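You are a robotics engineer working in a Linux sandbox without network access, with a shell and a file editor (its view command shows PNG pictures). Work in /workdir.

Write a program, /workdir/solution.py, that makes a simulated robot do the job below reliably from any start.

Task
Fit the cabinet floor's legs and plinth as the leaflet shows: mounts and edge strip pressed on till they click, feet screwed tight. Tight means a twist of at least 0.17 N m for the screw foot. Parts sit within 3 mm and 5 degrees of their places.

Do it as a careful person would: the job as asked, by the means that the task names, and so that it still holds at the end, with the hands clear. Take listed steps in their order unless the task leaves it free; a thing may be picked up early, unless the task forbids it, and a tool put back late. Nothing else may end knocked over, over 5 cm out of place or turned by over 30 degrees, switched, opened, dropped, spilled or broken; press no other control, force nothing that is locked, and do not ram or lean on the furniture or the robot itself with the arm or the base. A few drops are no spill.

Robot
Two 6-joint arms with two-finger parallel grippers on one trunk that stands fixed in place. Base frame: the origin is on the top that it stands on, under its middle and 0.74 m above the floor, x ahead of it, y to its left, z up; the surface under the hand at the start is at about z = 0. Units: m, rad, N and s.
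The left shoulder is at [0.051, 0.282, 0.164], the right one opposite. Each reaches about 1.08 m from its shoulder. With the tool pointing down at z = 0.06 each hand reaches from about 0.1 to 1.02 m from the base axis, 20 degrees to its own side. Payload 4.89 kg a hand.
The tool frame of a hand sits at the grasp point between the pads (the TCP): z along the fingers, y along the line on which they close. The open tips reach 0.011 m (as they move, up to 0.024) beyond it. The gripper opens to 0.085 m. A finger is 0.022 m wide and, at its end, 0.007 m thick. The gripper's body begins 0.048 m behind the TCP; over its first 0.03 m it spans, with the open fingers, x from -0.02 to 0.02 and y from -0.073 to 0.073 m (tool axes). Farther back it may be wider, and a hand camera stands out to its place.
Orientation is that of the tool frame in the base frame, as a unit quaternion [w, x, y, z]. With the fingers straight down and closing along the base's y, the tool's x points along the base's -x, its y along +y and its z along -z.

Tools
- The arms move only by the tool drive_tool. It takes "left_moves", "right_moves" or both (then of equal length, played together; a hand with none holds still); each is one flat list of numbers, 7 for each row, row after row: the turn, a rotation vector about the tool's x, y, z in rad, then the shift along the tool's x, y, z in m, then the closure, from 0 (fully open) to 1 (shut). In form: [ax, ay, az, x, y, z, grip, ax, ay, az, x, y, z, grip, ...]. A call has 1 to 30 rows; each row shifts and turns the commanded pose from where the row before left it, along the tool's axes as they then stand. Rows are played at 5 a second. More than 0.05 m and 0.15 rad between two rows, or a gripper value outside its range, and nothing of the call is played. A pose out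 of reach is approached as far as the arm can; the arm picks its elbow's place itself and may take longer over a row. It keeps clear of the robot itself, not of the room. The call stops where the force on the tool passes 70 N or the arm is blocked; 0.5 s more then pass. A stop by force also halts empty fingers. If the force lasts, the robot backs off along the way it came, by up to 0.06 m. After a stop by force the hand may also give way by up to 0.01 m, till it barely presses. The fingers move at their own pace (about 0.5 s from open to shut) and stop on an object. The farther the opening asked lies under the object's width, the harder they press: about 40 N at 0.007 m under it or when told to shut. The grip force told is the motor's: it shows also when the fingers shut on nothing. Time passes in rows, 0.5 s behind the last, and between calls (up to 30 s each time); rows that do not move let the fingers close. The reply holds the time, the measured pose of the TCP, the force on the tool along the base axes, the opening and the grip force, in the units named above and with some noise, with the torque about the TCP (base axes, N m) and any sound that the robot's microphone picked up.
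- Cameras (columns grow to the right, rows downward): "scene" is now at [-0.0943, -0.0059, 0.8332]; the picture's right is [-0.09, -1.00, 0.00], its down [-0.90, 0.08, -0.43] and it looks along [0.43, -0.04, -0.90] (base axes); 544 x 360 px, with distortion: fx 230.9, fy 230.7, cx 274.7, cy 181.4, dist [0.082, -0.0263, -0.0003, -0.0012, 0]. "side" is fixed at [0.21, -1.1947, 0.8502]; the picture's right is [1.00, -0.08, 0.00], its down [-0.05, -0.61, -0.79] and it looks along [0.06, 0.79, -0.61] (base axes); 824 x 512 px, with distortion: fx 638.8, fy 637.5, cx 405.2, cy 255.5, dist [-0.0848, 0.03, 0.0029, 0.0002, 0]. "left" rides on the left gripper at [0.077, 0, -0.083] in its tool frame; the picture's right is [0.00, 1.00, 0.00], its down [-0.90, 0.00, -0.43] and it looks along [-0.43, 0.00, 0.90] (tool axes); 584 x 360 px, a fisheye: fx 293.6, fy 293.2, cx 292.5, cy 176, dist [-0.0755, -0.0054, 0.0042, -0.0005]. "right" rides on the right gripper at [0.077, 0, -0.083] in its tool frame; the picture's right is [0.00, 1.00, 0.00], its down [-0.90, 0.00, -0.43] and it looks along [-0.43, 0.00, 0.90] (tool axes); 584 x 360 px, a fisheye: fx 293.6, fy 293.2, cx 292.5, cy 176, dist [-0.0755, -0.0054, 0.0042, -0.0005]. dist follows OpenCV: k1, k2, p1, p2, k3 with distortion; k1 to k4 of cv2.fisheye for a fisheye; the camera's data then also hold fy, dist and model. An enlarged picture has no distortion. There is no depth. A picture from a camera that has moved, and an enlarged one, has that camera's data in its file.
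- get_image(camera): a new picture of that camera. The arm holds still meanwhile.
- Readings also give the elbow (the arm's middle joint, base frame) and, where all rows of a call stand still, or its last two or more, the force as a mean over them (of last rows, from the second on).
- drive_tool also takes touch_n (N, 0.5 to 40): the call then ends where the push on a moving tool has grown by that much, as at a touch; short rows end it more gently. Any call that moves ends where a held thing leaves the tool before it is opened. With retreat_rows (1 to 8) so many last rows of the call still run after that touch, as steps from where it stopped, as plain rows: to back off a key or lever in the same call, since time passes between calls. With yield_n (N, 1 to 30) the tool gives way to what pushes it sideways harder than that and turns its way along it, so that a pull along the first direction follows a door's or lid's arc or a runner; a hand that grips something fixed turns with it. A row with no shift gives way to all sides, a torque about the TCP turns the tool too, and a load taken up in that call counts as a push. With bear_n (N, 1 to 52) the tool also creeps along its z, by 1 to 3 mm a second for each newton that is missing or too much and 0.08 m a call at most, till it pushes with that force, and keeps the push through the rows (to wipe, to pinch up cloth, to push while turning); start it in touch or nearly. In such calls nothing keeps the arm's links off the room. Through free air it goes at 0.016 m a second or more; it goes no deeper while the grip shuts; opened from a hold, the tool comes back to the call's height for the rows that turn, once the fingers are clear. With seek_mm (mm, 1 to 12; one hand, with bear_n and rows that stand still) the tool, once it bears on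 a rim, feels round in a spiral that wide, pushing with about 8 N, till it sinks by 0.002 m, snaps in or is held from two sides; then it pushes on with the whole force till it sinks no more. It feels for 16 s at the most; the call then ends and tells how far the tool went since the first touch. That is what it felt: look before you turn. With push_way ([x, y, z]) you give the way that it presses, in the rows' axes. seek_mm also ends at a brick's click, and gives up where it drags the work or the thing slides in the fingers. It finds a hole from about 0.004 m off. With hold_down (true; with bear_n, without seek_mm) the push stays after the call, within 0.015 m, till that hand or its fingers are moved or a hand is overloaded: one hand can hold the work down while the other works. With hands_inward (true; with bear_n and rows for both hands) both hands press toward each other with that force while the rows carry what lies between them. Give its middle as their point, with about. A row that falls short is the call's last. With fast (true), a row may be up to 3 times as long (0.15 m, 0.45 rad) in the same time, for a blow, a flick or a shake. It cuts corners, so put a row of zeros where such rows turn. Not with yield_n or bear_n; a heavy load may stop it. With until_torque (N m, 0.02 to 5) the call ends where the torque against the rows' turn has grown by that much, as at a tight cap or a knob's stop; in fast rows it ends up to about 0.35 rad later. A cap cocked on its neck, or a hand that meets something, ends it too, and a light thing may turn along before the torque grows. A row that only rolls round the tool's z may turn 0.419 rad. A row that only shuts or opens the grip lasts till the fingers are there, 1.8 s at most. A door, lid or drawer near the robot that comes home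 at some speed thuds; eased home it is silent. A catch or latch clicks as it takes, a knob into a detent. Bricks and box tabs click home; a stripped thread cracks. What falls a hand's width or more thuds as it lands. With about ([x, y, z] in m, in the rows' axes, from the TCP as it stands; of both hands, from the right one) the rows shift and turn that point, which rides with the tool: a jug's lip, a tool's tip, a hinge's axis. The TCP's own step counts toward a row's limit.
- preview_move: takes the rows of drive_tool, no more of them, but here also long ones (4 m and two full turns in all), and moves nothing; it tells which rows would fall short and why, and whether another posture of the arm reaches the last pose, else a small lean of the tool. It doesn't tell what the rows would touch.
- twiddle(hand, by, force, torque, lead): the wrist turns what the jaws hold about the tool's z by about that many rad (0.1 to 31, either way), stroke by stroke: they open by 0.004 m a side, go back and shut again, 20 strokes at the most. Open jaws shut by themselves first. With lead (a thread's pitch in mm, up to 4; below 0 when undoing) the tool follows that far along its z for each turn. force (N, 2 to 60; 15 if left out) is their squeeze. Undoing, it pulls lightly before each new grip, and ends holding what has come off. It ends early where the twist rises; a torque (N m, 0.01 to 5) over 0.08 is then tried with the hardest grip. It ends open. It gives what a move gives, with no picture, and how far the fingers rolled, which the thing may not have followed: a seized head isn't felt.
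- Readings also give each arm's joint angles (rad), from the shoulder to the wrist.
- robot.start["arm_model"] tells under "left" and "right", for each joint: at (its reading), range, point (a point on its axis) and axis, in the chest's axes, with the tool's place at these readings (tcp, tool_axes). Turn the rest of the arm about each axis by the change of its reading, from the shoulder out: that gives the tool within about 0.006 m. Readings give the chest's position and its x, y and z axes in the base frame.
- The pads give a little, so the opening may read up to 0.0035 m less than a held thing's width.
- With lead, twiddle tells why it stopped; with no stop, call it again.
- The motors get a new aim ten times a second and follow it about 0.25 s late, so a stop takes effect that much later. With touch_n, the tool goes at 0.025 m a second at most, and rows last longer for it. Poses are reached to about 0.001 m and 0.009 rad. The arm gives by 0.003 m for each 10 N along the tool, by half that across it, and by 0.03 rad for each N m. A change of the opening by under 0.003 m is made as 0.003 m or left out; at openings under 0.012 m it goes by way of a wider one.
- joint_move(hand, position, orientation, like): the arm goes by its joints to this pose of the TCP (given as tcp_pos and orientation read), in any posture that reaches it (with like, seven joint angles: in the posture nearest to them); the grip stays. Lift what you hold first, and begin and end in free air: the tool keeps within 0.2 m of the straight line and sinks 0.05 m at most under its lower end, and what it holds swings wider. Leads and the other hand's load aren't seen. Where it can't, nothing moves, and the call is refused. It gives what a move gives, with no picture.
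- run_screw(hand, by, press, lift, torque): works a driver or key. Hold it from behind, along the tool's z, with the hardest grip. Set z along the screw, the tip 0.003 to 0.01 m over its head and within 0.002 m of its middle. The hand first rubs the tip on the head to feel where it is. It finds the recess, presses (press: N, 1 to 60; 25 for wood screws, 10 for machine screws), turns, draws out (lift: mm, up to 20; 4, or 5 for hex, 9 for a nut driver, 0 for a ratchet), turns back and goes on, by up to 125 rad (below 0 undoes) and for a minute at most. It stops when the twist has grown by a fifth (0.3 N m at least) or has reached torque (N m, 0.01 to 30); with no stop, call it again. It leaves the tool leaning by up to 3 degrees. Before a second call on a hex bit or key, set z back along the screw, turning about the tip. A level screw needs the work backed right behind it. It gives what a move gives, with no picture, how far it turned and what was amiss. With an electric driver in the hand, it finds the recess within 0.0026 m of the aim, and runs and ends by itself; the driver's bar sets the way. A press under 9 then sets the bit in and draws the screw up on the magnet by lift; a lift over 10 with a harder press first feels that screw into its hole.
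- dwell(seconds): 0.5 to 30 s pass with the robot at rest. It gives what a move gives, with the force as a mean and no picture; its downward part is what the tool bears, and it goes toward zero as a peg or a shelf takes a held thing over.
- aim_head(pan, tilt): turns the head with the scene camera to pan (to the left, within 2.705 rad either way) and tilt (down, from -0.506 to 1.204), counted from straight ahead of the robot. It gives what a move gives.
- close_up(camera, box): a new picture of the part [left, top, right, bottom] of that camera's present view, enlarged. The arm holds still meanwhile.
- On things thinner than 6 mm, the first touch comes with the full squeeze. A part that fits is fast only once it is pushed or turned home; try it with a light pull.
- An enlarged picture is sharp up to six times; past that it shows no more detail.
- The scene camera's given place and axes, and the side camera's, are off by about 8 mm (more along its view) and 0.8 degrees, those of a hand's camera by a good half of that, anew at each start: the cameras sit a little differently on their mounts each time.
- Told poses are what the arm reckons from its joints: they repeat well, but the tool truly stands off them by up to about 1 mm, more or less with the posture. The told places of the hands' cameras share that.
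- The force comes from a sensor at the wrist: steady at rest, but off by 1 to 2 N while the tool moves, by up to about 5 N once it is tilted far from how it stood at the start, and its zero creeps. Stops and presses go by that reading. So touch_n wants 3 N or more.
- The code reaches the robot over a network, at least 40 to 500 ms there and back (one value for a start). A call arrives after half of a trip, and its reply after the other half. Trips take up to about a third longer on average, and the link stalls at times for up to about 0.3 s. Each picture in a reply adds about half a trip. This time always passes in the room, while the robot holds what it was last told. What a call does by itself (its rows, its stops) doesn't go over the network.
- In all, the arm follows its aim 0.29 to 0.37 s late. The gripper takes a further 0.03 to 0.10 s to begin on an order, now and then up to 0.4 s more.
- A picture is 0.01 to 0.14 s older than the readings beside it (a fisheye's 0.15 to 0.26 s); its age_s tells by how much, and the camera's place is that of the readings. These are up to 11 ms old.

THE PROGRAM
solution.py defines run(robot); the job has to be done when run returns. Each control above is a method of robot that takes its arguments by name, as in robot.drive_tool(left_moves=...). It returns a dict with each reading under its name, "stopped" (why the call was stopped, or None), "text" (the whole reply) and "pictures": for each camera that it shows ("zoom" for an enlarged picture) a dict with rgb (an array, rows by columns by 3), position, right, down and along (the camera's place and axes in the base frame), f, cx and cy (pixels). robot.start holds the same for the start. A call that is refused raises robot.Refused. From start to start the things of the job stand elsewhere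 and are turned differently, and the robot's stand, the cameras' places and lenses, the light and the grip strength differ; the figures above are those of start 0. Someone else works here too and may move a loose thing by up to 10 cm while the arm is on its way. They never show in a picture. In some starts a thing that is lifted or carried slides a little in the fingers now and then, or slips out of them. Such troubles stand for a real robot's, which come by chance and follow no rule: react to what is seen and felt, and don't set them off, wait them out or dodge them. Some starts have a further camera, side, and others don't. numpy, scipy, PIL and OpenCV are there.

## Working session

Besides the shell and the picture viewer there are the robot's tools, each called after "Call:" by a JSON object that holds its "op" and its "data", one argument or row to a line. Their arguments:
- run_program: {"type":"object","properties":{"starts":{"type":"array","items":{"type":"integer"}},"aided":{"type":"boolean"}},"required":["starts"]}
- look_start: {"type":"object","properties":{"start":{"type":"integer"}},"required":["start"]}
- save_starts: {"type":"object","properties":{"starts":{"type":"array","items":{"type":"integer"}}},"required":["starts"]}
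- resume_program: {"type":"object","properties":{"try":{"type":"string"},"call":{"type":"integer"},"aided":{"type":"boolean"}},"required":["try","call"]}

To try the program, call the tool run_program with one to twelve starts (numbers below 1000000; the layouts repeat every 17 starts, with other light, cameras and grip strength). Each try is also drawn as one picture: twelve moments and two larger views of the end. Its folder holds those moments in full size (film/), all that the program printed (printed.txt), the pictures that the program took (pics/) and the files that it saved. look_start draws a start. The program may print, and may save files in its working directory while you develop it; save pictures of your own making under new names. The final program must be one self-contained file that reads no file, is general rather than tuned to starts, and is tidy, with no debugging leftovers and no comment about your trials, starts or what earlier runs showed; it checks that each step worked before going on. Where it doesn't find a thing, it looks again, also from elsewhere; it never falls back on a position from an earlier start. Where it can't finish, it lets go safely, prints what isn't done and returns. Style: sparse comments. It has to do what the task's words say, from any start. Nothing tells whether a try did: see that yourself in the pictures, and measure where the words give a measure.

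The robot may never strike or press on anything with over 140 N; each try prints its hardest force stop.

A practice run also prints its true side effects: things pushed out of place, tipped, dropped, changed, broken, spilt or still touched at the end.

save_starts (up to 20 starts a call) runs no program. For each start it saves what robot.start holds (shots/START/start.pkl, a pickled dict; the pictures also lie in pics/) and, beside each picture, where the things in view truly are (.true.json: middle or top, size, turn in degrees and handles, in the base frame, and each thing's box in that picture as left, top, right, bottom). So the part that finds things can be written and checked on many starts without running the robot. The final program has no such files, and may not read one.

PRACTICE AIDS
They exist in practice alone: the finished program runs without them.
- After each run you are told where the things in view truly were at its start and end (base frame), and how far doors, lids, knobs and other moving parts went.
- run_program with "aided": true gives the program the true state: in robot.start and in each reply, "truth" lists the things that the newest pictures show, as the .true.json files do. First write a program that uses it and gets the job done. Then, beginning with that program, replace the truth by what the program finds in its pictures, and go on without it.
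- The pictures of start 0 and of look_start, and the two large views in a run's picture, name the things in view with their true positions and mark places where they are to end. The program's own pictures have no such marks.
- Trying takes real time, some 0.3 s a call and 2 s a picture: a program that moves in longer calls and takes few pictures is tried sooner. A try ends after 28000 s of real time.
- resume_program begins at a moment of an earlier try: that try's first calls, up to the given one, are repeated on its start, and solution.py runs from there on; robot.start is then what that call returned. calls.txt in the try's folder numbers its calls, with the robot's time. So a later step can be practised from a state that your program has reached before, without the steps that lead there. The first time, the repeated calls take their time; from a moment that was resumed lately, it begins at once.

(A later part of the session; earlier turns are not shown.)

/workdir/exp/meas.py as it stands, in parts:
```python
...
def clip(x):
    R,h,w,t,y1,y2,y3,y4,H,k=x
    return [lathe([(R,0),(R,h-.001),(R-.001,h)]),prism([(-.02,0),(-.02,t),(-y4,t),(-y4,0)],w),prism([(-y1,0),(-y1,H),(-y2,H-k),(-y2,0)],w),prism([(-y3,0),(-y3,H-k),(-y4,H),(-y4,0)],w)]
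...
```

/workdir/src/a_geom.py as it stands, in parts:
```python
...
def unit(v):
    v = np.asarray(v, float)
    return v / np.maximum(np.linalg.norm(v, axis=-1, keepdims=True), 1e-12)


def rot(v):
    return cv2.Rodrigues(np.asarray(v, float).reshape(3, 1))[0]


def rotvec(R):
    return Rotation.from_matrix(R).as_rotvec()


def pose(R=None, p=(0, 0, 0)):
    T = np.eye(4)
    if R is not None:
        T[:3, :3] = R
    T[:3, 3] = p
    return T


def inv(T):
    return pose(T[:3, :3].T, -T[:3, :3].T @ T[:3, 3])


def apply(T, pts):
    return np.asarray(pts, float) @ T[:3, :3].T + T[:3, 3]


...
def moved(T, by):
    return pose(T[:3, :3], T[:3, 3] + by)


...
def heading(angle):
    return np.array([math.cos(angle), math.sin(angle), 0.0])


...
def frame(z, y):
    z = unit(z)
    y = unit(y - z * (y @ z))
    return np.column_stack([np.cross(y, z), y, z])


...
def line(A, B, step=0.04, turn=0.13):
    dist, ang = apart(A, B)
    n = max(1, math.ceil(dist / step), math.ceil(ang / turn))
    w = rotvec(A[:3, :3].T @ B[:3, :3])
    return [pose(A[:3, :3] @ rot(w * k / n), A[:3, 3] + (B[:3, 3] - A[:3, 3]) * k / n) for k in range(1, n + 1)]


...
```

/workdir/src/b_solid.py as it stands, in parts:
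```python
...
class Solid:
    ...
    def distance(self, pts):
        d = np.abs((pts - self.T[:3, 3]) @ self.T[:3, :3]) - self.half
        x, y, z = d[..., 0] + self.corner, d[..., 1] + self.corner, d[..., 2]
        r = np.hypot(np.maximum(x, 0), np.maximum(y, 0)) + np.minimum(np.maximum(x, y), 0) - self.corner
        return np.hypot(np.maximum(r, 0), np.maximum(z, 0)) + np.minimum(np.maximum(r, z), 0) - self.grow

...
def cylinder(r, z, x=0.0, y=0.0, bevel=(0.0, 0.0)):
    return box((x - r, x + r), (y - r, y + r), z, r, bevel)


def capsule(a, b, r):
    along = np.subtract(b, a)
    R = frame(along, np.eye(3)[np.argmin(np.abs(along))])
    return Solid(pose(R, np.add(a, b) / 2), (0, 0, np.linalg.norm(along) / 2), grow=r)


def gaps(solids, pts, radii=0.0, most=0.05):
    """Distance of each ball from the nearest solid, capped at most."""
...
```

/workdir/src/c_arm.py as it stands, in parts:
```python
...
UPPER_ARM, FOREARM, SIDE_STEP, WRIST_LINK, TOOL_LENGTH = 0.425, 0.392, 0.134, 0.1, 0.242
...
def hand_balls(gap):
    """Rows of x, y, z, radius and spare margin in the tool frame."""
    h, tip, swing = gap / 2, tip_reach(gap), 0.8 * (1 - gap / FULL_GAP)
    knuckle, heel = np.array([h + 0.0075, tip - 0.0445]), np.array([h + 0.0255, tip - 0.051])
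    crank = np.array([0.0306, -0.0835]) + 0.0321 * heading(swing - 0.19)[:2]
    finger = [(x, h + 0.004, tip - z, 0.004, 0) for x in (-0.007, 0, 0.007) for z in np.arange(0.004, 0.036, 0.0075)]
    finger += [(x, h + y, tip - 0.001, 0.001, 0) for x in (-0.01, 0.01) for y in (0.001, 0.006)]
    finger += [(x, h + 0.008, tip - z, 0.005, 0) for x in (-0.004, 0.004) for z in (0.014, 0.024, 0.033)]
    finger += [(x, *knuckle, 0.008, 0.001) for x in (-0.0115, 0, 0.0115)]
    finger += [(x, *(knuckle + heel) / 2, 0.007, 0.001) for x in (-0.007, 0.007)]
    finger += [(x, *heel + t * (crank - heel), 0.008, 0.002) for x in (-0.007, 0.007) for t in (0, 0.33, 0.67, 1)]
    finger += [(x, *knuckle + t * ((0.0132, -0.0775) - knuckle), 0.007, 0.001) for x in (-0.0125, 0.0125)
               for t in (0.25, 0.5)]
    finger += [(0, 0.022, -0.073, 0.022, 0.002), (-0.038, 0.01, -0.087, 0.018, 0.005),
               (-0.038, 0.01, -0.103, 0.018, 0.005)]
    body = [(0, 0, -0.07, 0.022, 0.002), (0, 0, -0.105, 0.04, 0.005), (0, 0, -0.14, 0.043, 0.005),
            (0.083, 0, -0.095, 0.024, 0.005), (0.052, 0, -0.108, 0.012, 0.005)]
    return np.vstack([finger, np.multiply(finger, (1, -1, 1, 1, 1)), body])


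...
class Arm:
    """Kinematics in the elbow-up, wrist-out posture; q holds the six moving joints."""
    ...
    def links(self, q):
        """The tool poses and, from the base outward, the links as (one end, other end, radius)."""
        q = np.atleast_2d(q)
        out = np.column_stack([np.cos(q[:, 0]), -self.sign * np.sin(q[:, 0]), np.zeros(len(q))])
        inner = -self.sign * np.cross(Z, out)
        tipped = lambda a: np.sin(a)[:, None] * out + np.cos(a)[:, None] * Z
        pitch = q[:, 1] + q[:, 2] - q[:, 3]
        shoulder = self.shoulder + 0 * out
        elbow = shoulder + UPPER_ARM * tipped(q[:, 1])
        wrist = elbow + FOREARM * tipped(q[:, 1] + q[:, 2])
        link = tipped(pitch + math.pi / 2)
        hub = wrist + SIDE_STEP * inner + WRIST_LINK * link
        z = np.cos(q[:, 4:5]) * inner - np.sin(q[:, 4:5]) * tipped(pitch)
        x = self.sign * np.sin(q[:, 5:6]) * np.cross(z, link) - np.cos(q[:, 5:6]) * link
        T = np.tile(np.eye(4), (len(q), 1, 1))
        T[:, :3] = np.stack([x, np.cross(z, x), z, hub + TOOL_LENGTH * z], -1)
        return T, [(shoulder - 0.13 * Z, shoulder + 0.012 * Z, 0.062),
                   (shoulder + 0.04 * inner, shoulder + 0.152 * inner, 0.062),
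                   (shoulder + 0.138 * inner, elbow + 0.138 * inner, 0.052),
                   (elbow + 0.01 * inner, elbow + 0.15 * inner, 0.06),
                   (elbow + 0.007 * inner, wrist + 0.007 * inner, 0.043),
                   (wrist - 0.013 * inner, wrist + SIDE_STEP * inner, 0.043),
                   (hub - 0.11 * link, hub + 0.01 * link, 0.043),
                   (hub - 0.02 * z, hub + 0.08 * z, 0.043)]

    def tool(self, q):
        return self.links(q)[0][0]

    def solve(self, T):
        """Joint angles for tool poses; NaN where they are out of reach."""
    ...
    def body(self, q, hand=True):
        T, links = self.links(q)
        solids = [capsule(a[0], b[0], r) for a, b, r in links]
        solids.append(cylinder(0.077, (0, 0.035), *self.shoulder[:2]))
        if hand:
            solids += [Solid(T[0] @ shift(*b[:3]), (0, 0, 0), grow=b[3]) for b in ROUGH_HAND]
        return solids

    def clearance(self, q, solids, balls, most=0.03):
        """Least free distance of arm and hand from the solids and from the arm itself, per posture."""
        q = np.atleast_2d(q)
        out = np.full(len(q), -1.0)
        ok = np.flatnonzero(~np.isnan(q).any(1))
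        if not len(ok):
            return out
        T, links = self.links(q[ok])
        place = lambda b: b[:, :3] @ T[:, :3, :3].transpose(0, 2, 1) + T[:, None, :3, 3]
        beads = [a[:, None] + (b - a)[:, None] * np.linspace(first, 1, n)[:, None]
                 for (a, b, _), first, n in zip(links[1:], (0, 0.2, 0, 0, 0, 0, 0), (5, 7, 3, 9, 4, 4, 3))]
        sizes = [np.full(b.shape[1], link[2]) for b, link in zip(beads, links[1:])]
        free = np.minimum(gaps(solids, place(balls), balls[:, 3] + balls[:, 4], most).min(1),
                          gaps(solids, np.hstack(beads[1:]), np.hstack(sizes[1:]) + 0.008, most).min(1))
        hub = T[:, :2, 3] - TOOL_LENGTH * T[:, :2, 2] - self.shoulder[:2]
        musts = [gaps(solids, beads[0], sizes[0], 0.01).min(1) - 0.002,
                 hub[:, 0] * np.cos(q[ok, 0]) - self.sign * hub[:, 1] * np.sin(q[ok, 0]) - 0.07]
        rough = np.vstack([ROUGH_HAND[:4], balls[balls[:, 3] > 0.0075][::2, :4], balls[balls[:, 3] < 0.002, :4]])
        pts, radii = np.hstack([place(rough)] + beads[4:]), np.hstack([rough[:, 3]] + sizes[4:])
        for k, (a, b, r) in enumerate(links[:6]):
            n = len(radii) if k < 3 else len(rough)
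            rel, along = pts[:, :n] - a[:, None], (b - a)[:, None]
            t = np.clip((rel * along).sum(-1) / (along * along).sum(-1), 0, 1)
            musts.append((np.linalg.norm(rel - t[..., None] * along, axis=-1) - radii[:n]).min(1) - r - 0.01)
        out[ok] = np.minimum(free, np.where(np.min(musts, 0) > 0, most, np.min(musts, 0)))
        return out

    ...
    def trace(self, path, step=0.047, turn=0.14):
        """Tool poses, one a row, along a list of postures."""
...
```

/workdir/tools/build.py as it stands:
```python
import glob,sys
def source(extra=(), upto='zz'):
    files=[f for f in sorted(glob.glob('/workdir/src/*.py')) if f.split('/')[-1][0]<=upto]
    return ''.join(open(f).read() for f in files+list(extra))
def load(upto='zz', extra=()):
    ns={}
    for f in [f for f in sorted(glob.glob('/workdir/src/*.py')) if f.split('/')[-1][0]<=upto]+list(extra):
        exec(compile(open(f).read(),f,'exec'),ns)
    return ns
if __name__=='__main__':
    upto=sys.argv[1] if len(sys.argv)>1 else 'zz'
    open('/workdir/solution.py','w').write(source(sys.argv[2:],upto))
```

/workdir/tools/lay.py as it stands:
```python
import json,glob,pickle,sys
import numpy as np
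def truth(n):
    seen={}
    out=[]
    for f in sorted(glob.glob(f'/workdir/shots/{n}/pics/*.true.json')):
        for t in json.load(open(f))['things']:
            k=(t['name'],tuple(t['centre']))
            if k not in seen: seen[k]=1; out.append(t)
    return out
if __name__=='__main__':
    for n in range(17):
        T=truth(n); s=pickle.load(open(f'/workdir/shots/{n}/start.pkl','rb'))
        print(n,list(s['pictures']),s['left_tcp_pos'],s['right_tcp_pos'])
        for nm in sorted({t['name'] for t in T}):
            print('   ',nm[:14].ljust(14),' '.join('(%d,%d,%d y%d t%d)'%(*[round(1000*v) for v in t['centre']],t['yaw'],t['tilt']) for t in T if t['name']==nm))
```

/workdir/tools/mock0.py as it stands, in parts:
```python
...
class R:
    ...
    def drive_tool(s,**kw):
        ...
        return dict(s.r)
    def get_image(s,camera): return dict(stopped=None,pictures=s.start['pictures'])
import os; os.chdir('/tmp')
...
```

View /workdir/v/a.png

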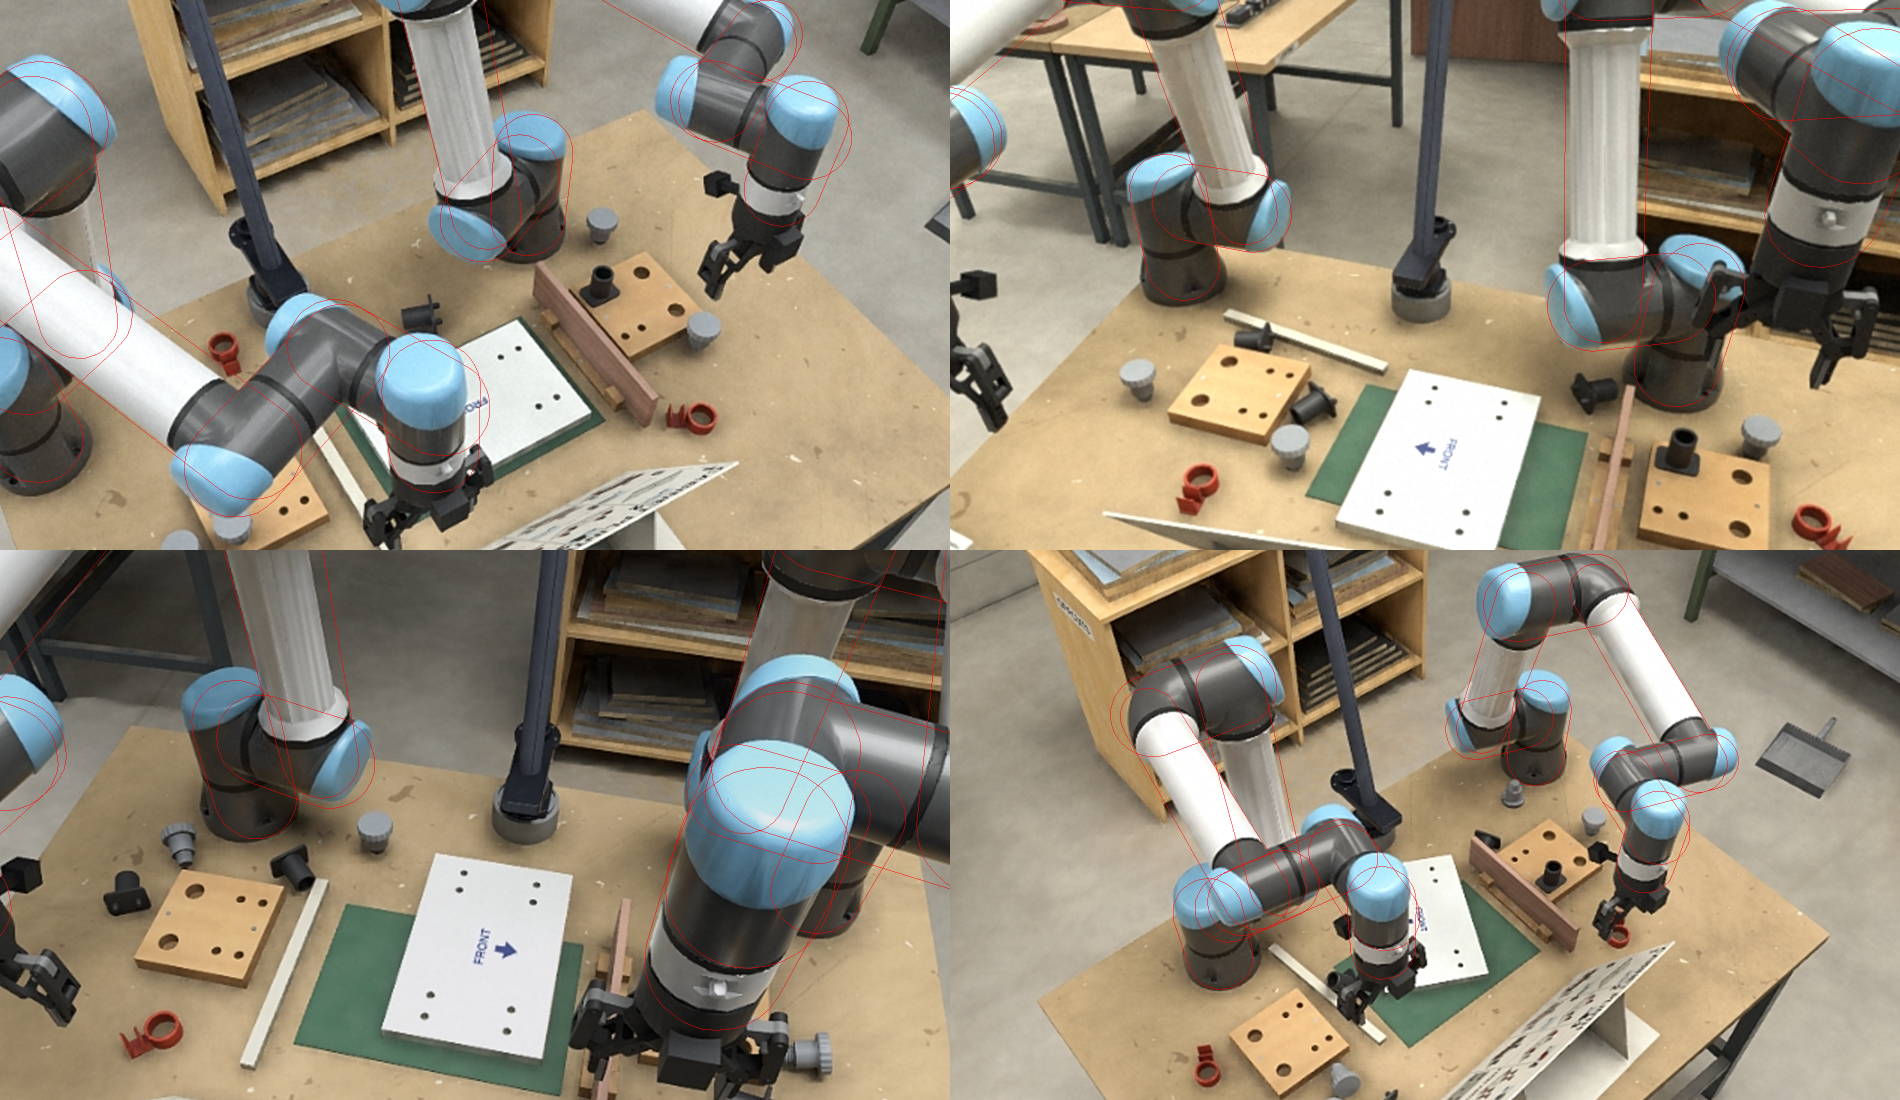

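```bash
cd /workdir; cat > exp/s2.py <<'E'

import pickle, time
def run(robot):
    st=dict(robot.start)
    arms={s:Arm(s,robot.start) for s in ('left','right')}
    def T(s):
        w,x,y,z=st[s+'_orientation']; return pose(Rotation.from_quat([x,y,z,w]).as_matrix(),st[s+'_tcp_pos'])
    Q=lambda s: np.delete(st[s+'_joint angles'],2)
    def rows(s,Ts,g):
        out=[]
        for a,b in zip([T(s)]+Ts,Ts):
            D=inv(a)@b; out+=[*rotvec(D[:3,:3]),*D[:3,3],g]
        return [float(v) for v in out]
    def play(s,Ts,g=1.0):
        R=rows(s,Ts+Ts[-1:],g)
        for i in range(0,len(R),210): st.update(robot.drive_tool(**{s+'_moves':R[i:i+210]}))
    for s in arms: play(s,line(T(s),moved(T(s),Z*0.14)))
    L,R=arms['left'],arms['right']
    play('left',L.trace([Q('left'),np.array([-0.6,-0.3,1.5,1.2,1.57,0])]))
    play('right',R.trace([Q('right'),R.solve(pose(frame(-Z,Y),(0.35,-0.1,0.3)))[0]]))
    out=[]; t0=time.time()
    def probe(tag,A,B,g=1.0):
        qa=R.solve(A)[0]
        if np.isnan(qa[0]) or np.isnan(R.solve(B)[0,0]): return False
        Ts=list(R.links(Q('right')+(qa-Q('right'))*np.linspace(0,1,7)[1:,None])[0]); n=24
        Ts+=[moved(A,(B[:3,3]-A[:3,3])*k/n) for k in range(1,n+1)]
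        try: r=robot.preview_move(right_moves=rows('right',Ts,g))
        except robot.Refused as e: print('ref',e); return True
        out.append((tag,Ts,r['text'],Q('left')))
        if len(out) in (1,2,30): print(r['text'],list(r))
        return True
    _,lk=L.links(Q('left'))
    S=lk[2][0][0]; U=unit(lk[2][1][0]-S); inner=unit(S-L.shoulder); fw=np.cross(U,inner); fw*=np.sign(fw[0])
    for name,c in (('sh',S),('mid',S+0.2*U),('q',S+0.07*U),('el',S+0.425*U),('base',L.shoulder-0.1*Z),('post',np.array([0,0,0.05])),('post2',np.array([-0.04,0,0.3]))):
        for dn,d in (('in',inner),('fw',fw),('infw',unit(inner+fw)),('fwdn',unit(fw-U)),('fwdn2',unit(fw-3*U)),('indn',unit(inner-U)),('-y',-Y),('x',X)):
            if 'dn' in dn and name!='sh': continue
            z=-unit(d*[1,1,0]+0.25*Z-0.3*Y) if 'dn' in dn else -unit(d+0.3*Z)
            ok=False
            for y in (np.cross(Z,z),np.cross(z,Z)):
                Rm=frame(z,y)
                if not ok: ok=probe(name+' '+dn,pose(Rm,c+d*0.16-z*0.024),pose(Rm,c+d*0.04-z*0.024))
    rng=np.random.default_rng(1); B0=hand_balls(0.05); n=0
    while n<90:
        a=rng.uniform(-2,2); p=R.shoulder*[1,1,0]+heading(a)*rng.uniform(0.1,0.3)+Z*0.03
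        z=-rot(heading(rng.uniform(0,7))*rng.uniform(0,1)*(rng.random()<0.7))@Z
        B=pose(frame(z,heading(rng.uniform(0,7))),p); A=moved(B,heading(a)*0.12)
        c=R.clearance(R.solve([A,B]),[],B0)
        if c[0]>0.02 and -0.04<c[1]<-0.005: n+=probe('own',A,B,0.4)
    print(time.time()-t0)
    pickle.dump(out,open('s2.pkl','wb'))
E
python tools/build.py c exp/s2.py; sed -i "s/^    def get_image/    def preview_move(s,**kw): return dict(text='x')\n    def get_image/" tools/mock0.py; python tools/mock0.py 0
```

```text
start 0
x ['text']
x ['text']
x ['text']
5.360215187072754
```

Call:
{"op": "run_program", "data": {
  "starts": [0],
  "aided": true
}}

```text
start 0: the program ran to its end; ended at 57 s after 110 calls; force stops 0; side effects: none; picture: runs/017_start0/film.png
truly, at the start (base frame, m): cabinet floor panel middle [0.275, -0.049, 0.012], turned -8.0 degrees; plinth clip middle [0.429, 0.306, 0.015], turned -164.0 degrees; plinth clip middle [0.437, -0.383, 0.015], turned -164.0 degrees; plinth board middle [0.34, 0.16, 0.047], turned 0.0 degrees; leg mount middle [0.503, 0.247, 0.02], turned -124.0 degrees; screw foot middle [0.469, 0.4, 0.028], turned 24.0 degrees; leg mount middle [0.172, -0.38, 0.02], turned -93.0 degrees; screw foot middle [0.369, -0.521, 0.028], turned 119.0 degrees; leg mount middle [0.226, 0.416, 0.02], turned -164.0 degrees; screw foot middle [0.329, 0.388, 0.028], turned 80.0 degrees; leg mount middle [0.399, -0.238, 0.032], turned 7.0 degrees; screw foot middle [0.223, -0.479, 0.028], turned 49.0 degrees; plinth edge strip middle [0.272, -0.261, 0.008], turned -170.0 degrees; leaflet middle [0.638, -0.111, 0.133], turned -95.0 degrees; taped screw carton middle [0.71, -0.6, 0.03], turned -98.0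 degrees
truly, at the end (base frame, m): cabinet floor panel middle [0.275, -0.049, 0.012], turned -8.0 degrees; plinth clip middle [0.429, 0.306, 0.015], turned -164.0 degrees; plinth clip middle [0.437, -0.383, 0.015], turned -164.0 degrees; plinth board middle [0.34, 0.16, 0.047], turned 0.0 degrees; leg mount middle [0.503, 0.247, 0.02], turned -124.0 degrees; screw foot middle [0.469, 0.4, 0.028], turned 24.0 degrees; leg mount middle [0.172, -0.38, 0.02], turned -93.0 degrees; screw foot middle [0.369, -0.521, 0.028], turned 119.0 degrees; leg mount middle [0.226, 0.416, 0.02], turned -164.0 degrees; screw foot middle [0.329, 0.388, 0.028], turned 80.0 degrees; leg mount middle [0.399, -0.238, 0.032], turned 7.0 degrees; screw foot middle [0.223, -0.479, 0.028], turned 49.0 degrees; plinth edge strip middle [0.272, -0.261, 0.008], turned -170.0 degrees; leaflet middle [0.638, -0.111, 0.133], turned -95.0 degrees
right hand would fall short: row 22, 23, 24, 25, 26, 27, 28, 29, 30 (row 22: the arm would meet the other arm; short by 0.005 m and 0.0 rad; no clear posture reaches the last pose from here) ['stopped', 'text', 'right hand would fall short', 'truth', 'pictures']
right hand would fall short: row 20, 21, 22, 23, 24, 25, 26, 27, 28, 29, 30 (row 20: the arm would meet the other arm; short by 0.003 m and 0.0 rad; no clear posture reaches the last pose from here) ['stopped', 'text', 'right hand would fall short', 'truth', 'pictures']
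right hand would fall short: row 30 (row 30: the arm would meet the robot's body; short by 0.004 m and 0.0 rad; no clear posture reaches the last pose from here; it does with the tool turned by [-0.035, -0.244, 0.105] rad about the base axes) ['stopped', 'text', 'right hand would fall short', 'truth', 'pictures']
46.99545407295227
```

```bash
cd /workdir; cat > exp/an2.py <<'E'
import sys,pickle,re; sys.path[:0]=['tools']
import build; globals().update(build.load())
s=pickle.load(open('shots/0/start.pkl','rb')); L,R=Arm('left',s),Arm('right',s)
out=pickle.load(open('runs/017_start0/s2.pkl','rb'))
names='base sh up elb fore w1 w2 w3'.split()
for tag,Ts,text,ql in out:
    m=re.search(r'\(row (\d+): (.*?); short by ([\d.]+) m',text)
    if m:
        k=int(m[1])-1; d=unit(Ts[-1][:3,3]-Ts[6][:3,3]); T=moved(Ts[k],-d*float(m[3])) if k>5 else Ts[k]
    else: k=29; T=Ts[-1]
    q=R.solve(T)[0]
    if np.isnan(q[0]): print(tag,k,'nan'); continue
    B=hand_balls(0.05 if tag=='own' else 0); P=apply(T,B[:,:3]); rad=B[:,3]; lab=['fing' if b[2]>-0.06 else 'cam' if b[0]>0.04 else 'box' if b[0]<-0.03 else 'body' if b[3]>0.02 else 'crank' for b in B]
    lk=R.links(q)[1]
    for i in (5,6,7):
        a,b,r=lk[i]; P=np.vstack([P,a+(b-a)*np.linspace(0,1,6)[:,None]]); rad=np.r_[rad,[r]*6]; lab+=[names[i]]*6
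    S=R.body(q)[:3] if tag=='own' else L.body(ql)[:8]
    D=np.array([x.distance(P)-rad for x in S]); 
    txt=' '.join('%s-%s %d'%(names[i],lab[D[i].argmin()],D[i].min()*1000) for i in np.argsort(D.min(1))[:2])
    print(tag,k,(m[2][19:] if m else 'OK'),'|',txt, '| tip',(apply(T,[0,0,.024])).round(3) if 'post' in tag else '')
E
python exp/an2.py | sort | awk '{printf "%s ;; ", $0} NR%2==0{print ""}'
```

```text
base -y 4 the other arm | sh-fing 1 up-fing 20 | tip  ;; base in 5 the other arm | sh-fing 19 up-fing 38 | tip  ;; 
base infw 15 the other arm | sh-fing 25 up-fing 37 | tip  ;; el -y 19 the other arm | elb-fing 23 up-fing 41 | tip  ;; 
mid -y 27 the other arm | up-fing -1 elb-box 105 | tip  ;; mid infw 28 the other arm | up-fing -3 sh-fing 132 | tip  ;; 
own 16 the robot's body | sh-fing 24 up-fing 34 | tip  ;; own 18 the robot's body | sh-cam 12 up-cam 28 | tip  ;; 
own 18 the robot's body | sh-crank 21 up-crank 32 | tip  ;; own 19 the robot's body | sh-crank 18 up-crank 30 | tip  ;; 
own 20 the robot's body | sh-crank 13 up-crank 27 | tip  ;; own 20 the robot's body | sh-crank 19 up-crank 30 | tip  ;; 
own 20 the robot's body | sh-crank 22 up-crank 34 | tip  ;; own 21 the robot's body | sh-crank 16 up-crank 29 | tip  ;; 
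own 21 the robot's body | sh-crank 18 up-crank 33 | tip  ;; own 21 the robot's body | sh-crank 20 up-crank 34 | tip  ;; 
own 21 the robot's body | sh-crank 21 up-crank 36 | tip  ;; own 22 the robot's body | sh-box 24 up-box 34 | tip  ;; 
own 23 the robot's body | sh-box 22 up-box 34 | tip  ;; own 23 the robot's body | sh-cam 10 up-cam 22 | tip  ;; 
own 23 the robot's body | sh-cam 11 up-cam 22 | tip  ;; own 23 the robot's body | sh-cam 11 up-cam 24 | tip  ;; 
own 23 the robot's body | sh-cam 7 up-cam 28 | tip  ;; own 23 the robot's body | sh-cam 9 up-cam 19 | tip  ;; 
own 23 the robot's body | sh-crank 15 up-crank 27 | tip  ;; own 23 the robot's body | sh-crank 18 up-crank 34 | tip  ;; 
own 23 the robot's body | sh-crank 20 up-crank 31 | tip  ;; own 23 the robot's body | sh-crank 21 up-box 34 | tip  ;; 
own 23 the robot's body | sh-crank 22 up-crank 32 | tip  ;; own 23 the robot's body | sh-crank 23 base-fing 33 | tip  ;; 
own 23 the robot's body | sh-fing 20 up-fing 33 | tip  ;; own 24 the robot's body | sh-box 25 up-box 37 | tip  ;; 
own 24 the robot's body | sh-cam 10 up-cam 24 | tip  ;; own 24 the robot's body | sh-cam 11 up-cam 23 | tip  ;; 
own 24 the robot's body | sh-cam 13 up-cam 24 | tip  ;; own 24 the robot's body | sh-cam 14 up-cam 25 | tip  ;; 
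own 24 the robot's body | sh-cam 9 up-cam 20 | tip  ;; own 24 the robot's body | sh-crank 15 up-crank 29 | tip  ;; 
own 24 the robot's body | sh-crank 15 up-crank 31 | tip  ;; own 24 the robot's body | sh-crank 18 up-crank 30 | tip  ;; 
own 24 the robot's body | sh-crank 20 up-crank 30 | tip  ;; own 24 the robot's body | sh-crank 20 up-crank 32 | tip  ;; 
own 24 the robot's body | sh-crank 20 up-crank 33 | tip  ;; own 24 the robot's body | sh-crank 21 up-crank 31 | tip  ;; 
own 25 the robot's body | sh-box 25 base-fing 35 | tip  ;; own 25 the robot's body | sh-cam 11 up-cam 23 | tip  ;; 
own 25 the robot's body | sh-cam 11 up-cam 27 | tip  ;; own 25 the robot's body | sh-cam 17 base-cam 34 | tip  ;; 
own 25 the robot's body | sh-cam 9 up-cam 20 | tip  ;; own 25 the robot's body | sh-crank 15 up-crank 31 | tip  ;; 
own 25 the robot's body | sh-crank 25 up-crank 35 | tip  ;; own 26 the robot's body | sh-box 20 up-crank 33 | tip  ;; 
own 26 the robot's body | sh-box 22 up-box 33 | tip  ;; own 26 the robot's body | sh-cam 10 up-cam 21 | tip  ;; 
own 26 the robot's body | sh-cam 4 up-cam 26 | tip  ;; own 26 the robot's body | sh-cam 5 up-cam 27 | tip  ;; 
own 26 the robot's body | sh-cam 7 up-cam 25 | tip  ;; own 26 the robot's body | sh-cam 9 up-cam 21 | tip  ;; 
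own 26 the robot's body | sh-crank 18 up-crank 29 | tip  ;; own 26 the robot's body | sh-crank 20 up-box 33 | tip  ;; 
own 26 the robot's body | sh-crank 20 up-crank 31 | tip  ;; own 26 the robot's body | sh-crank 20 up-crank 34 | tip  ;; 
own 26 the robot's body | sh-crank 21 up-crank 31 | tip  ;; own 26 the robot's body | sh-fing 18 up-crank 33 | tip  ;; 
own 27 the robot's body | base-fing 15 sh-fing 50 | tip  ;; own 27 the robot's body | base-fing 17 sh-crank 69 | tip  ;; 
own 27 the robot's body | sh-cam 10 up-cam 22 | tip  ;; own 27 the robot's body | sh-cam 11 up-cam 21 | tip  ;; 
own 27 the robot's body | sh-cam 14 up-cam 26 | tip  ;; own 27 the robot's body | sh-cam 14 up-cam 29 | tip  ;; 
own 27 the robot's body | sh-cam 2 up-cam 28 | tip  ;; own 27 the robot's body | sh-crank 14 up-crank 32 | tip  ;; 
own 28 the robot's body | base-fing 13 sh-crank 33 | tip  ;; own 28 the robot's body | sh-cam -6 base-cam 13 | tip  ;; 
own 28 the robot's body | sh-cam 11 up-cam 25 | tip  ;; own 28 the robot's body | sh-cam 11 up-cam 25 | tip  ;; 
own 28 the robot's body | sh-cam 12 up-cam 27 | tip  ;; own 28 the robot's body | sh-cam 14 up-cam 24 | tip  ;; 
own 28 the robot's body | sh-cam 16 up-cam 26 | tip  ;; own 28 the robot's body | sh-cam 2 up-cam 24 | tip  ;; 
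own 28 the robot's body | sh-cam 5 base-fing 16 | tip  ;; own 28 the robot's body | sh-cam 9 up-cam 25 | tip  ;; 
own 29 OK | sh-cam -1 base-cam 10 | tip  ;; own 29 OK | sh-cam 2 base-cam 18 | tip  ;; 
own 29 OK | sh-cam 2 up-cam 21 | tip  ;; own 29 the robot's body | base-fing 10 sh-crank 28 | tip  ;; 
own 29 the robot's body | sh-cam 10 up-cam 24 | tip  ;; own 29 the robot's body | sh-cam 5 up-cam 23 | tip  ;; 
own 29 the robot's body | sh-cam 5 up-cam 28 | tip  ;; own 29 the robot's body | sh-cam 5 up-cam 30 | tip  ;; 
own 29 the robot's body | sh-cam 6 up-cam 24 | tip  ;; own 29 the robot's body | sh-cam 7 up-cam 23 | tip  ;; 
own 29 the robot's body | sh-cam 9 up-cam 22 | tip  ;; own 29 the robot's body | sh-cam 9 up-cam 22 | tip  ;; 
own 3 the robot's body | base-fing 202 sh-fing 203 | tip  ;; own 5 the robot's body | sh-fing 127 up-w2 130 | tip  ;; 
post fw 29 OK | sh-w2 56 up-w2 77 | tip [0.032 0.022 0.062] ;; post infw 29 the robot's body | sh-crank 200 up-crank 221 | tip [ 0.044 -0.009  0.06 ] ;; 
post x 28 the robot's body | sh-crank 181 up-crank 202 | tip [0.053 0.    0.05 ] ;; post2 fw 29 OK | up-w3 56 elb-w2 71 | tip [-0.008  0.022  0.312] ;; 
post2 infw 29 OK | up-crank 177 elb-box 223 | tip [-0.002 -0.008  0.308] ;; post2 x 29 OK | up-crank 157 sh-crank 219 | tip [-0.   0.   0.3] ;; 
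q -y 21 the other arm | up-fing 26 sh-fing 43 | tip  ;; q infw 22 the other arm | up-fing 25 sh-fing 32 | tip  ;; 
sh -y 19 the other arm | sh-fing 16 up-fing 34 | tip  ;; sh infw 21 the other arm | sh-fing 11 up-fing 30 | tip  ;; 
```

```bash
cd /workdir; python - <<'E'
s=open('exp/s2.py').read()
a=s.index("    _,lk=L.links"); b=s.index("    print(time.time()-t0)")
s=s[:a]+'''    _,lk=L.links(Q('left')); rng=np.random.default_rng(2); n=0; B0=hand_balls(0); body=L.body(Q('left'))
    for it in range(40000):
        if n>=220: break
        k=rng.choice([3,4,4,5,5,6,7,7]); a,b,r=lk[k]; c=(a+(b-a)*rng.choice([0,1,rng.random()]))[0]; d=unit(rng.normal(size=3))
        z=-unit(d+0.4*rng.normal(size=3))
        if z@d>-0.85: continue
        Rm=frame(z,rng.normal(size=3)); A=pose(Rm,c+d*(r+0.07)-z*0.024); B=pose(Rm,c+d*(r-0.025)-z*0.024); q=R.solve([A,B])
        if np.isnan(q).any() or R.clearance(q[0],body,B0,0.06)[0]<0.045 or np.abs(q[0]-q[1]).max()>0.5: continue
        if R.clearance(Q('right')+(q[0]-Q('right'))*np.linspace(0,1,15)[:,None],body,B0,0.06).min()<0.04: continue
        n+=probe('link',A,B)
'''+s[b:]
s=s.replace("np.array([-0.6,-0.3,1.5,1.2,1.57,0])","np.array([1.0,0.1,1.6,1.7,1.57,0])").replace("(0.35,-0.1,0.3)","(0.45,-0.33,0.4)").replace("(1,2,30)","()")
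s=s.replace("    play('left',L.trace","    play('right',R.trace([Q('right'),R.solve(pose(frame(-Z,Y),(0.45,-0.33,0.4)))[0]]))\n    play('left',L.trace")
open('exp/s3.py','w').write(s)
E
python tools/build.py c exp/s3.py; python tools/mock0.py 0
```

```text
start 0
4.479504346847534
```

Call:
{"op": "run_program", "data": {
  "starts": [0],
  "aided": true
}}

```text
start 0: the program ran to its end; ended at 102 s after 225 calls; force stops 0; side effects: none; picture: runs/018_start0/film.png
truly, at the start (base frame, m): cabinet floor panel middle [0.275, -0.049, 0.012], turned -8.0 degrees; plinth clip middle [0.429, 0.306, 0.015], turned -164.0 degrees; plinth clip middle [0.437, -0.383, 0.015], turned -164.0 degrees; plinth board middle [0.34, 0.16, 0.047], turned 0.0 degrees; leg mount middle [0.503, 0.247, 0.02], turned -124.0 degrees; screw foot middle [0.469, 0.4, 0.028], turned 24.0 degrees; leg mount middle [0.172, -0.38, 0.02], turned -93.0 degrees; screw foot middle [0.369, -0.521, 0.028], turned 119.0 degrees; leg mount middle [0.226, 0.416, 0.02], turned -164.0 degrees; screw foot middle [0.329, 0.388, 0.028], turned 80.0 degrees; leg mount middle [0.399, -0.238, 0.032], turned 7.0 degrees; screw foot middle [0.223, -0.479, 0.028], turned 49.0 degrees; plinth edge strip middle [0.272, -0.261, 0.008], turned -170.0 degrees; leaflet middle [0.638, -0.111, 0.133], turned -95.0 degrees; taped screw carton middle [0.71, -0.6, 0.03], turned -98.0 degrees
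truly, at the end (base frame, m): cabinet floor panel middle [0.275, -0.049, 0.012], turned -8.0 degrees; plinth clip middle [0.429, 0.306, 0.015], turned -164.0 degrees; plinth clip middle [0.437, -0.383, 0.015], turned -164.0 degrees; plinth board middle [0.34, 0.16, 0.047], turned 0.0 degrees; leg mount middle [0.503, 0.247, 0.02], turned -124.0 degrees; screw foot middle [0.469, 0.4, 0.028], turned 24.0 degrees; leg mount middle [0.172, -0.38, 0.02], turned -93.0 degrees; screw foot middle [0.369, -0.521, 0.028], turned 119.0 degrees; leg mount middle [0.226, 0.416, 0.02], turned -164.0 degrees; screw foot middle [0.329, 0.388, 0.028], turned 80.0 degrees; leg mount middle [0.399, -0.238, 0.032], turned 7.0 degrees; screw foot middle [0.223, -0.479, 0.028], turned 49.0 degrees; plinth edge strip middle [0.272, -0.261, 0.008], turned -170.0 degrees; leaflet middle [0.638, -0.111, 0.133], turned -95.0 degrees
85.63781476020813
```

```bash
cd /workdir; cat > exp/an3.py <<'E'
import sys,pickle,re; sys.path[:0]=['tools']
import build; globals().update(build.load())
s=pickle.load(open('shots/0/start.pkl','rb')); L,R=Arm('left',s),Arm('right',s)
out=pickle.load(open('runs/018_start0/s2.pkl','rb'))
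names='base sh up elb fore w1 w2 w3'.split()
res={}
for tag,Ts,text,ql in out:
    m=re.search(r'\(row (\d+): (.*?); short by ([\d.]+) m',text)
    if m:
        k=int(m[1])-1; d=unit(Ts[-1][:3,3]-Ts[6][:3,3]); T=moved(Ts[k],-d*float(m[3]))
        if k<=6 or 'other' not in m[2]: continue
    else: k=29; T=Ts[-1]
    B=hand_balls(0); P=apply(T,B[:,:3]); rad=B[:,3]
    lk=L.links(ql)[1]; S=L.body(ql)[:8]
    D=np.array([x.distance(P)-rad for x in S]); i=D.min(1).argmin(); j=D[i].argmin()
    if B[j,2]<-0.01: continue
    a,b,r=lk[i]; t=(P[j]-a[0])@unit(b-a)[0]
    res.setdefault(names[i]+' r%.3f L%.3f'%(r,np.linalg.norm(b-a)),[]).append((round(t*1000),round(D[i,j]*1000),'' if m else '*'))
for k,v in res.items(): print(k,' '.join('%d:%d%s'%x for x in sorted(v)))
E
python exp/an3.py
```

```text
w3 r0.043 L0.100 -46:1 -46:3 -44:3 -43:1 -43:1 -43:5 -42:-2 -42:0 -41:4 -41:6 -40:2 -40:5 -40:5 -39:5 -38:5 -38:5 -37:3 -36:4 -35:3 -35:4 -34:6 -33:4 -31:3 -31:4 -30:4 -29:4 -28:4 -27:4 -27:5 -26:5 -25:3 -25:4 -22:4 -21:-2 -21:1 -20:-1 -19:1 -19:4 -17:2 -17:2 -15:-1 -15:-1 -14:-2 -12:-4 -11:-2 -11:1 -10:-3 -10:-2 49:-1 51:-2 53:-4 55:-4 62:-3 64:-3 67:-3 68:-5 69:-3 72:-3 73:-5 73:-5 73:-4 75:-6 77:-7 80:-14 84:-26* 84:-16 85:-29* 85:-29* 86:-30* 86:-28* 86:-21 86:-20 86:-10 87:-25* 87:-14 87:-6 88:-29* 89:-26* 90:-30* 90:-26* 90:-12 91:-27* 92:-26* 94:-28* 94:-25* 94:-6 95:-28* 95:-18 96:-29* 96:-27* 97:-26* 97:-25* 98:-26* 99:-25* 100:-26* 102:-28* 102:-26* 103:-27* 103:-26* 103:-25* 104:-26* 104:-26* 107:-28* 108:-26*
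w2 r0.043 L0.120 141:-3 144:-8 146:-10 146:-4 148:-11 148:-8 148:-7 148:-6 149:-10 149:-9 149:-8 149:-6 150:-12 150:-10 150:-10 150:-10 150:-10 150:-8 150:-8 150:-7 150:-7 150:-5 151:-12 151:-11 151:-10 151:-9 151:-9 151:-8 151:-8 151:-7 151:-5 151:-4 151:-3 151:-3 151:-3 152:-12 152:-10 152:-10 152:-9 152:-9 152:-9 152:-8 152:-8 152:-8 152:-8 152:-5 152:-5 153:-10 153:-10 153:-9 153:-9 153:-6 153:-6 153:-5 153:-3 154:-12 154:-12 154:-10 154:-10 154:-9 154:-9 154:-7 154:-6 154:-4 154:-4 154:-2 156:-11 156:-11 156:-10 156:-7 156:-5 157:-2 158:-8 158:-4
w1 r0.043 L0.147 -19:17 -14:20 -14:23 -13:22 -12:20 -12:23 -12:26 -11:21 -10:22 -10:24 -9:26 -1:18 -1:22 -1:24 2:26 3:25 5:24 8:26 12:23 12:26 12:27 13:26 15:20 16:21 17:21 18:29 21:25 21:25 26:17 29:20 31:19 32:24 40:15 41:19 42:16 46:12 50:20 50:21 51:18 61:10 71:1
fore r0.043 L0.392 361:16
```

```bash
cd /workdir; cat >> exp/an2.py <<'E'
data=[]
for tag,Ts,text,ql in out:
    m=re.search(r'\(row (\d+): (.*?); short by ([\d.]+) m',text)
    if not m or int(m[1])<9 or tag.split()[0] not in('own','sh','q'): continue
    k=int(m[1])-1; d=unit(Ts[-1][:3,3]-Ts[6][:3,3]); T=moved(Ts[k],-d*float(m[3])); q=R.solve(T)[0]
    B=hand_balls(0.05 if tag=='own' else 0); P=apply(T,B[:,:3]); A,qq=(R,q) if tag=='own' else (L,ql)
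    lk=A.links(qq)[1]; S=lk[2][0][0]; U=unit(lk[2][1][0]-S); I=unit(S-A.shoulder); F=np.cross(U,I)*A.sign
    if (np.hypot(*(P[:,:2]-A.shoulder[:2]).T)-B[:,3]).min()<0.08: continue
    data.append(((P-S)@np.array([I,U,F]).T,B))
def res(x):
    c=capsule(x[:3],x[3:6],x[6]); return np.r_[[(c.distance(P)-B[:,3]+x[7]*(B[:,0]>0.08)+x[8]*(B[:,0]<-0.03)).min() for P,B in data],0.05*(x[:6]-[0,0,0,0,.04,0])]
r=least_squares(res,[0,0,0,0,0.04,0,0.085,0.01,0],loss='soft_l1',f_scale=0.002); print('FIT',len(data),r.x.round(4),np.percentile(r.fun[:-6],[0,10,50,90,100]).round(4))
E
python exp/an2.py | grep FIT
```

```text
FIT 83 [-0.0023 -0.0034 -0.0088 -0.01    0.0634 -0.0047  0.089   0.006  -0.0023] [-0.0049 -0.0024 -0.0001  0.0019  0.0035]
```

```bash
cd /workdir
python - <<'E'
s=open('src/c_arm.py').read()
a=s.index("        return T, [(shoulder"); b=s.index("    def tool(")
s=s[:a]+'''        upper, fore = 0.138 * inner, 0.007 * inner
        return T, [(shoulder + upper, shoulder + upper + 0.14 * (elbow - shoulder), 0.087),
                   (shoulder - 0.13 * Z, shoulder + 0.012 * Z, 0.072),
                   (shoulder + upper, elbow + upper, 0.052),
                   (elbow + fore, elbow + upper, 0.085),
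                   (elbow + fore, wrist + fore, 0.045),
                   (wrist + fore, wrist + fore + 0.1 * (elbow - wrist), 0.068),
                   (wrist + 0.05 * inner, wrist + SIDE_STEP * inner, 0.045),
                   (hub - 0.11 * link, hub + 0.005 * link, 0.043),
                   (hub - 0.026 * z, hub + 0.08 * z, 0.043)]

'''+s[b:]
a=s.index("        beads = [a[:, None]"); b=s.index("        out[ok] = np.minimum(free")
s=s[:a]+'''        beads = [a[:, None] + (b - a)[:, None] * np.linspace(first, 1, n)[:, None]
                 for (a, b, _), first, n in zip(links, (0, 0, 0.3, 0, 0, 0, 0, 0, 0), (3, 0, 6, 3, 9, 2, 3, 4, 4))]
        sizes = [np.full(b.shape[1], link[2]) for b, link in zip(beads, links)]
        free = np.minimum(gaps(solids, place(balls), balls[:, 3] + balls[:, 4], most).min(1),
                          gaps(solids, np.hstack(beads[1:]), np.hstack(sizes[1:]) + 0.008, most).min(1))
        hub = T[:, :2, 3] - TOOL_LENGTH * T[:, :2, 2] - self.shoulder[:2]
        musts = [gaps(solids, beads[0], sizes[0], 0.01).min(1) - 0.003,
                 hub[:, 0] * np.cos(q[ok, 0]) - self.sign * hub[:, 1] * np.sin(q[ok, 0]) - 0.07]
        rough = balls[(balls[:, 3] > 0.0075) | (balls[:, 3] < 0.002)]
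        pts, radii = np.hstack([place(rough)] + beads[5:]), np.hstack([rough[:, 3]] + sizes[5:])
        for k, (a, b, r) in enumerate(links[:6]):
            n = len(radii) if k < 3 else len(rough)
            rel, along = pts[:, :n] - a[:, None], (b - a)[:, None]
            rel -= np.clip(rel @ along.transpose(0, 2, 1) / (along * along).sum(-1, keepdims=True), 0, 1) * along
            musts.append((np.sqrt(np.einsum("ijk,ijk->ij", rel, rel)) - radii[:n]).min(1) - r - 0.006)
'''+s[b:]
s=s.replace("        solids.append(cylinder(0.077, (0, 0.035), *self.shoulder[:2]))\n","        solids.append(cylinder(0.077, (0, 0.1), *self.shoulder[:2]))\n").replace("(0.083, 0, -0.095, 0.024, 0.005)","(0.083, 0, -0.095, 0.022, 0.005)")
open('src/c_arm.py','w').write(s)
E
cat > tools/data.py <<'E'
import glob,pickle,re,sys,time; sys.path[:0]=['/workdir/tools']
import numpy as np
np.set_printoptions(precision=4,suppress=True,linewidth=170)
def surveys():
    out={}
    for f in sorted(glob.glob('/workdir/runs/01[56]_*/s1.pkl')): out[int(re.search(r'start(\d+)',f)[1])]=pickle.load(open(f,'rb'))
    return out
E
python - <<'E'
import sys; sys.path[:0]=['tools']
from data import *
import build; globals().update(build.load())
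D=surveys(); rows={}
import matplotlib
E
```

```text
Traceback (most recent call last):
  File "<stdin>", line 5, in <module>
ModuleNotFoundError: No module named 'matplotlib'
```

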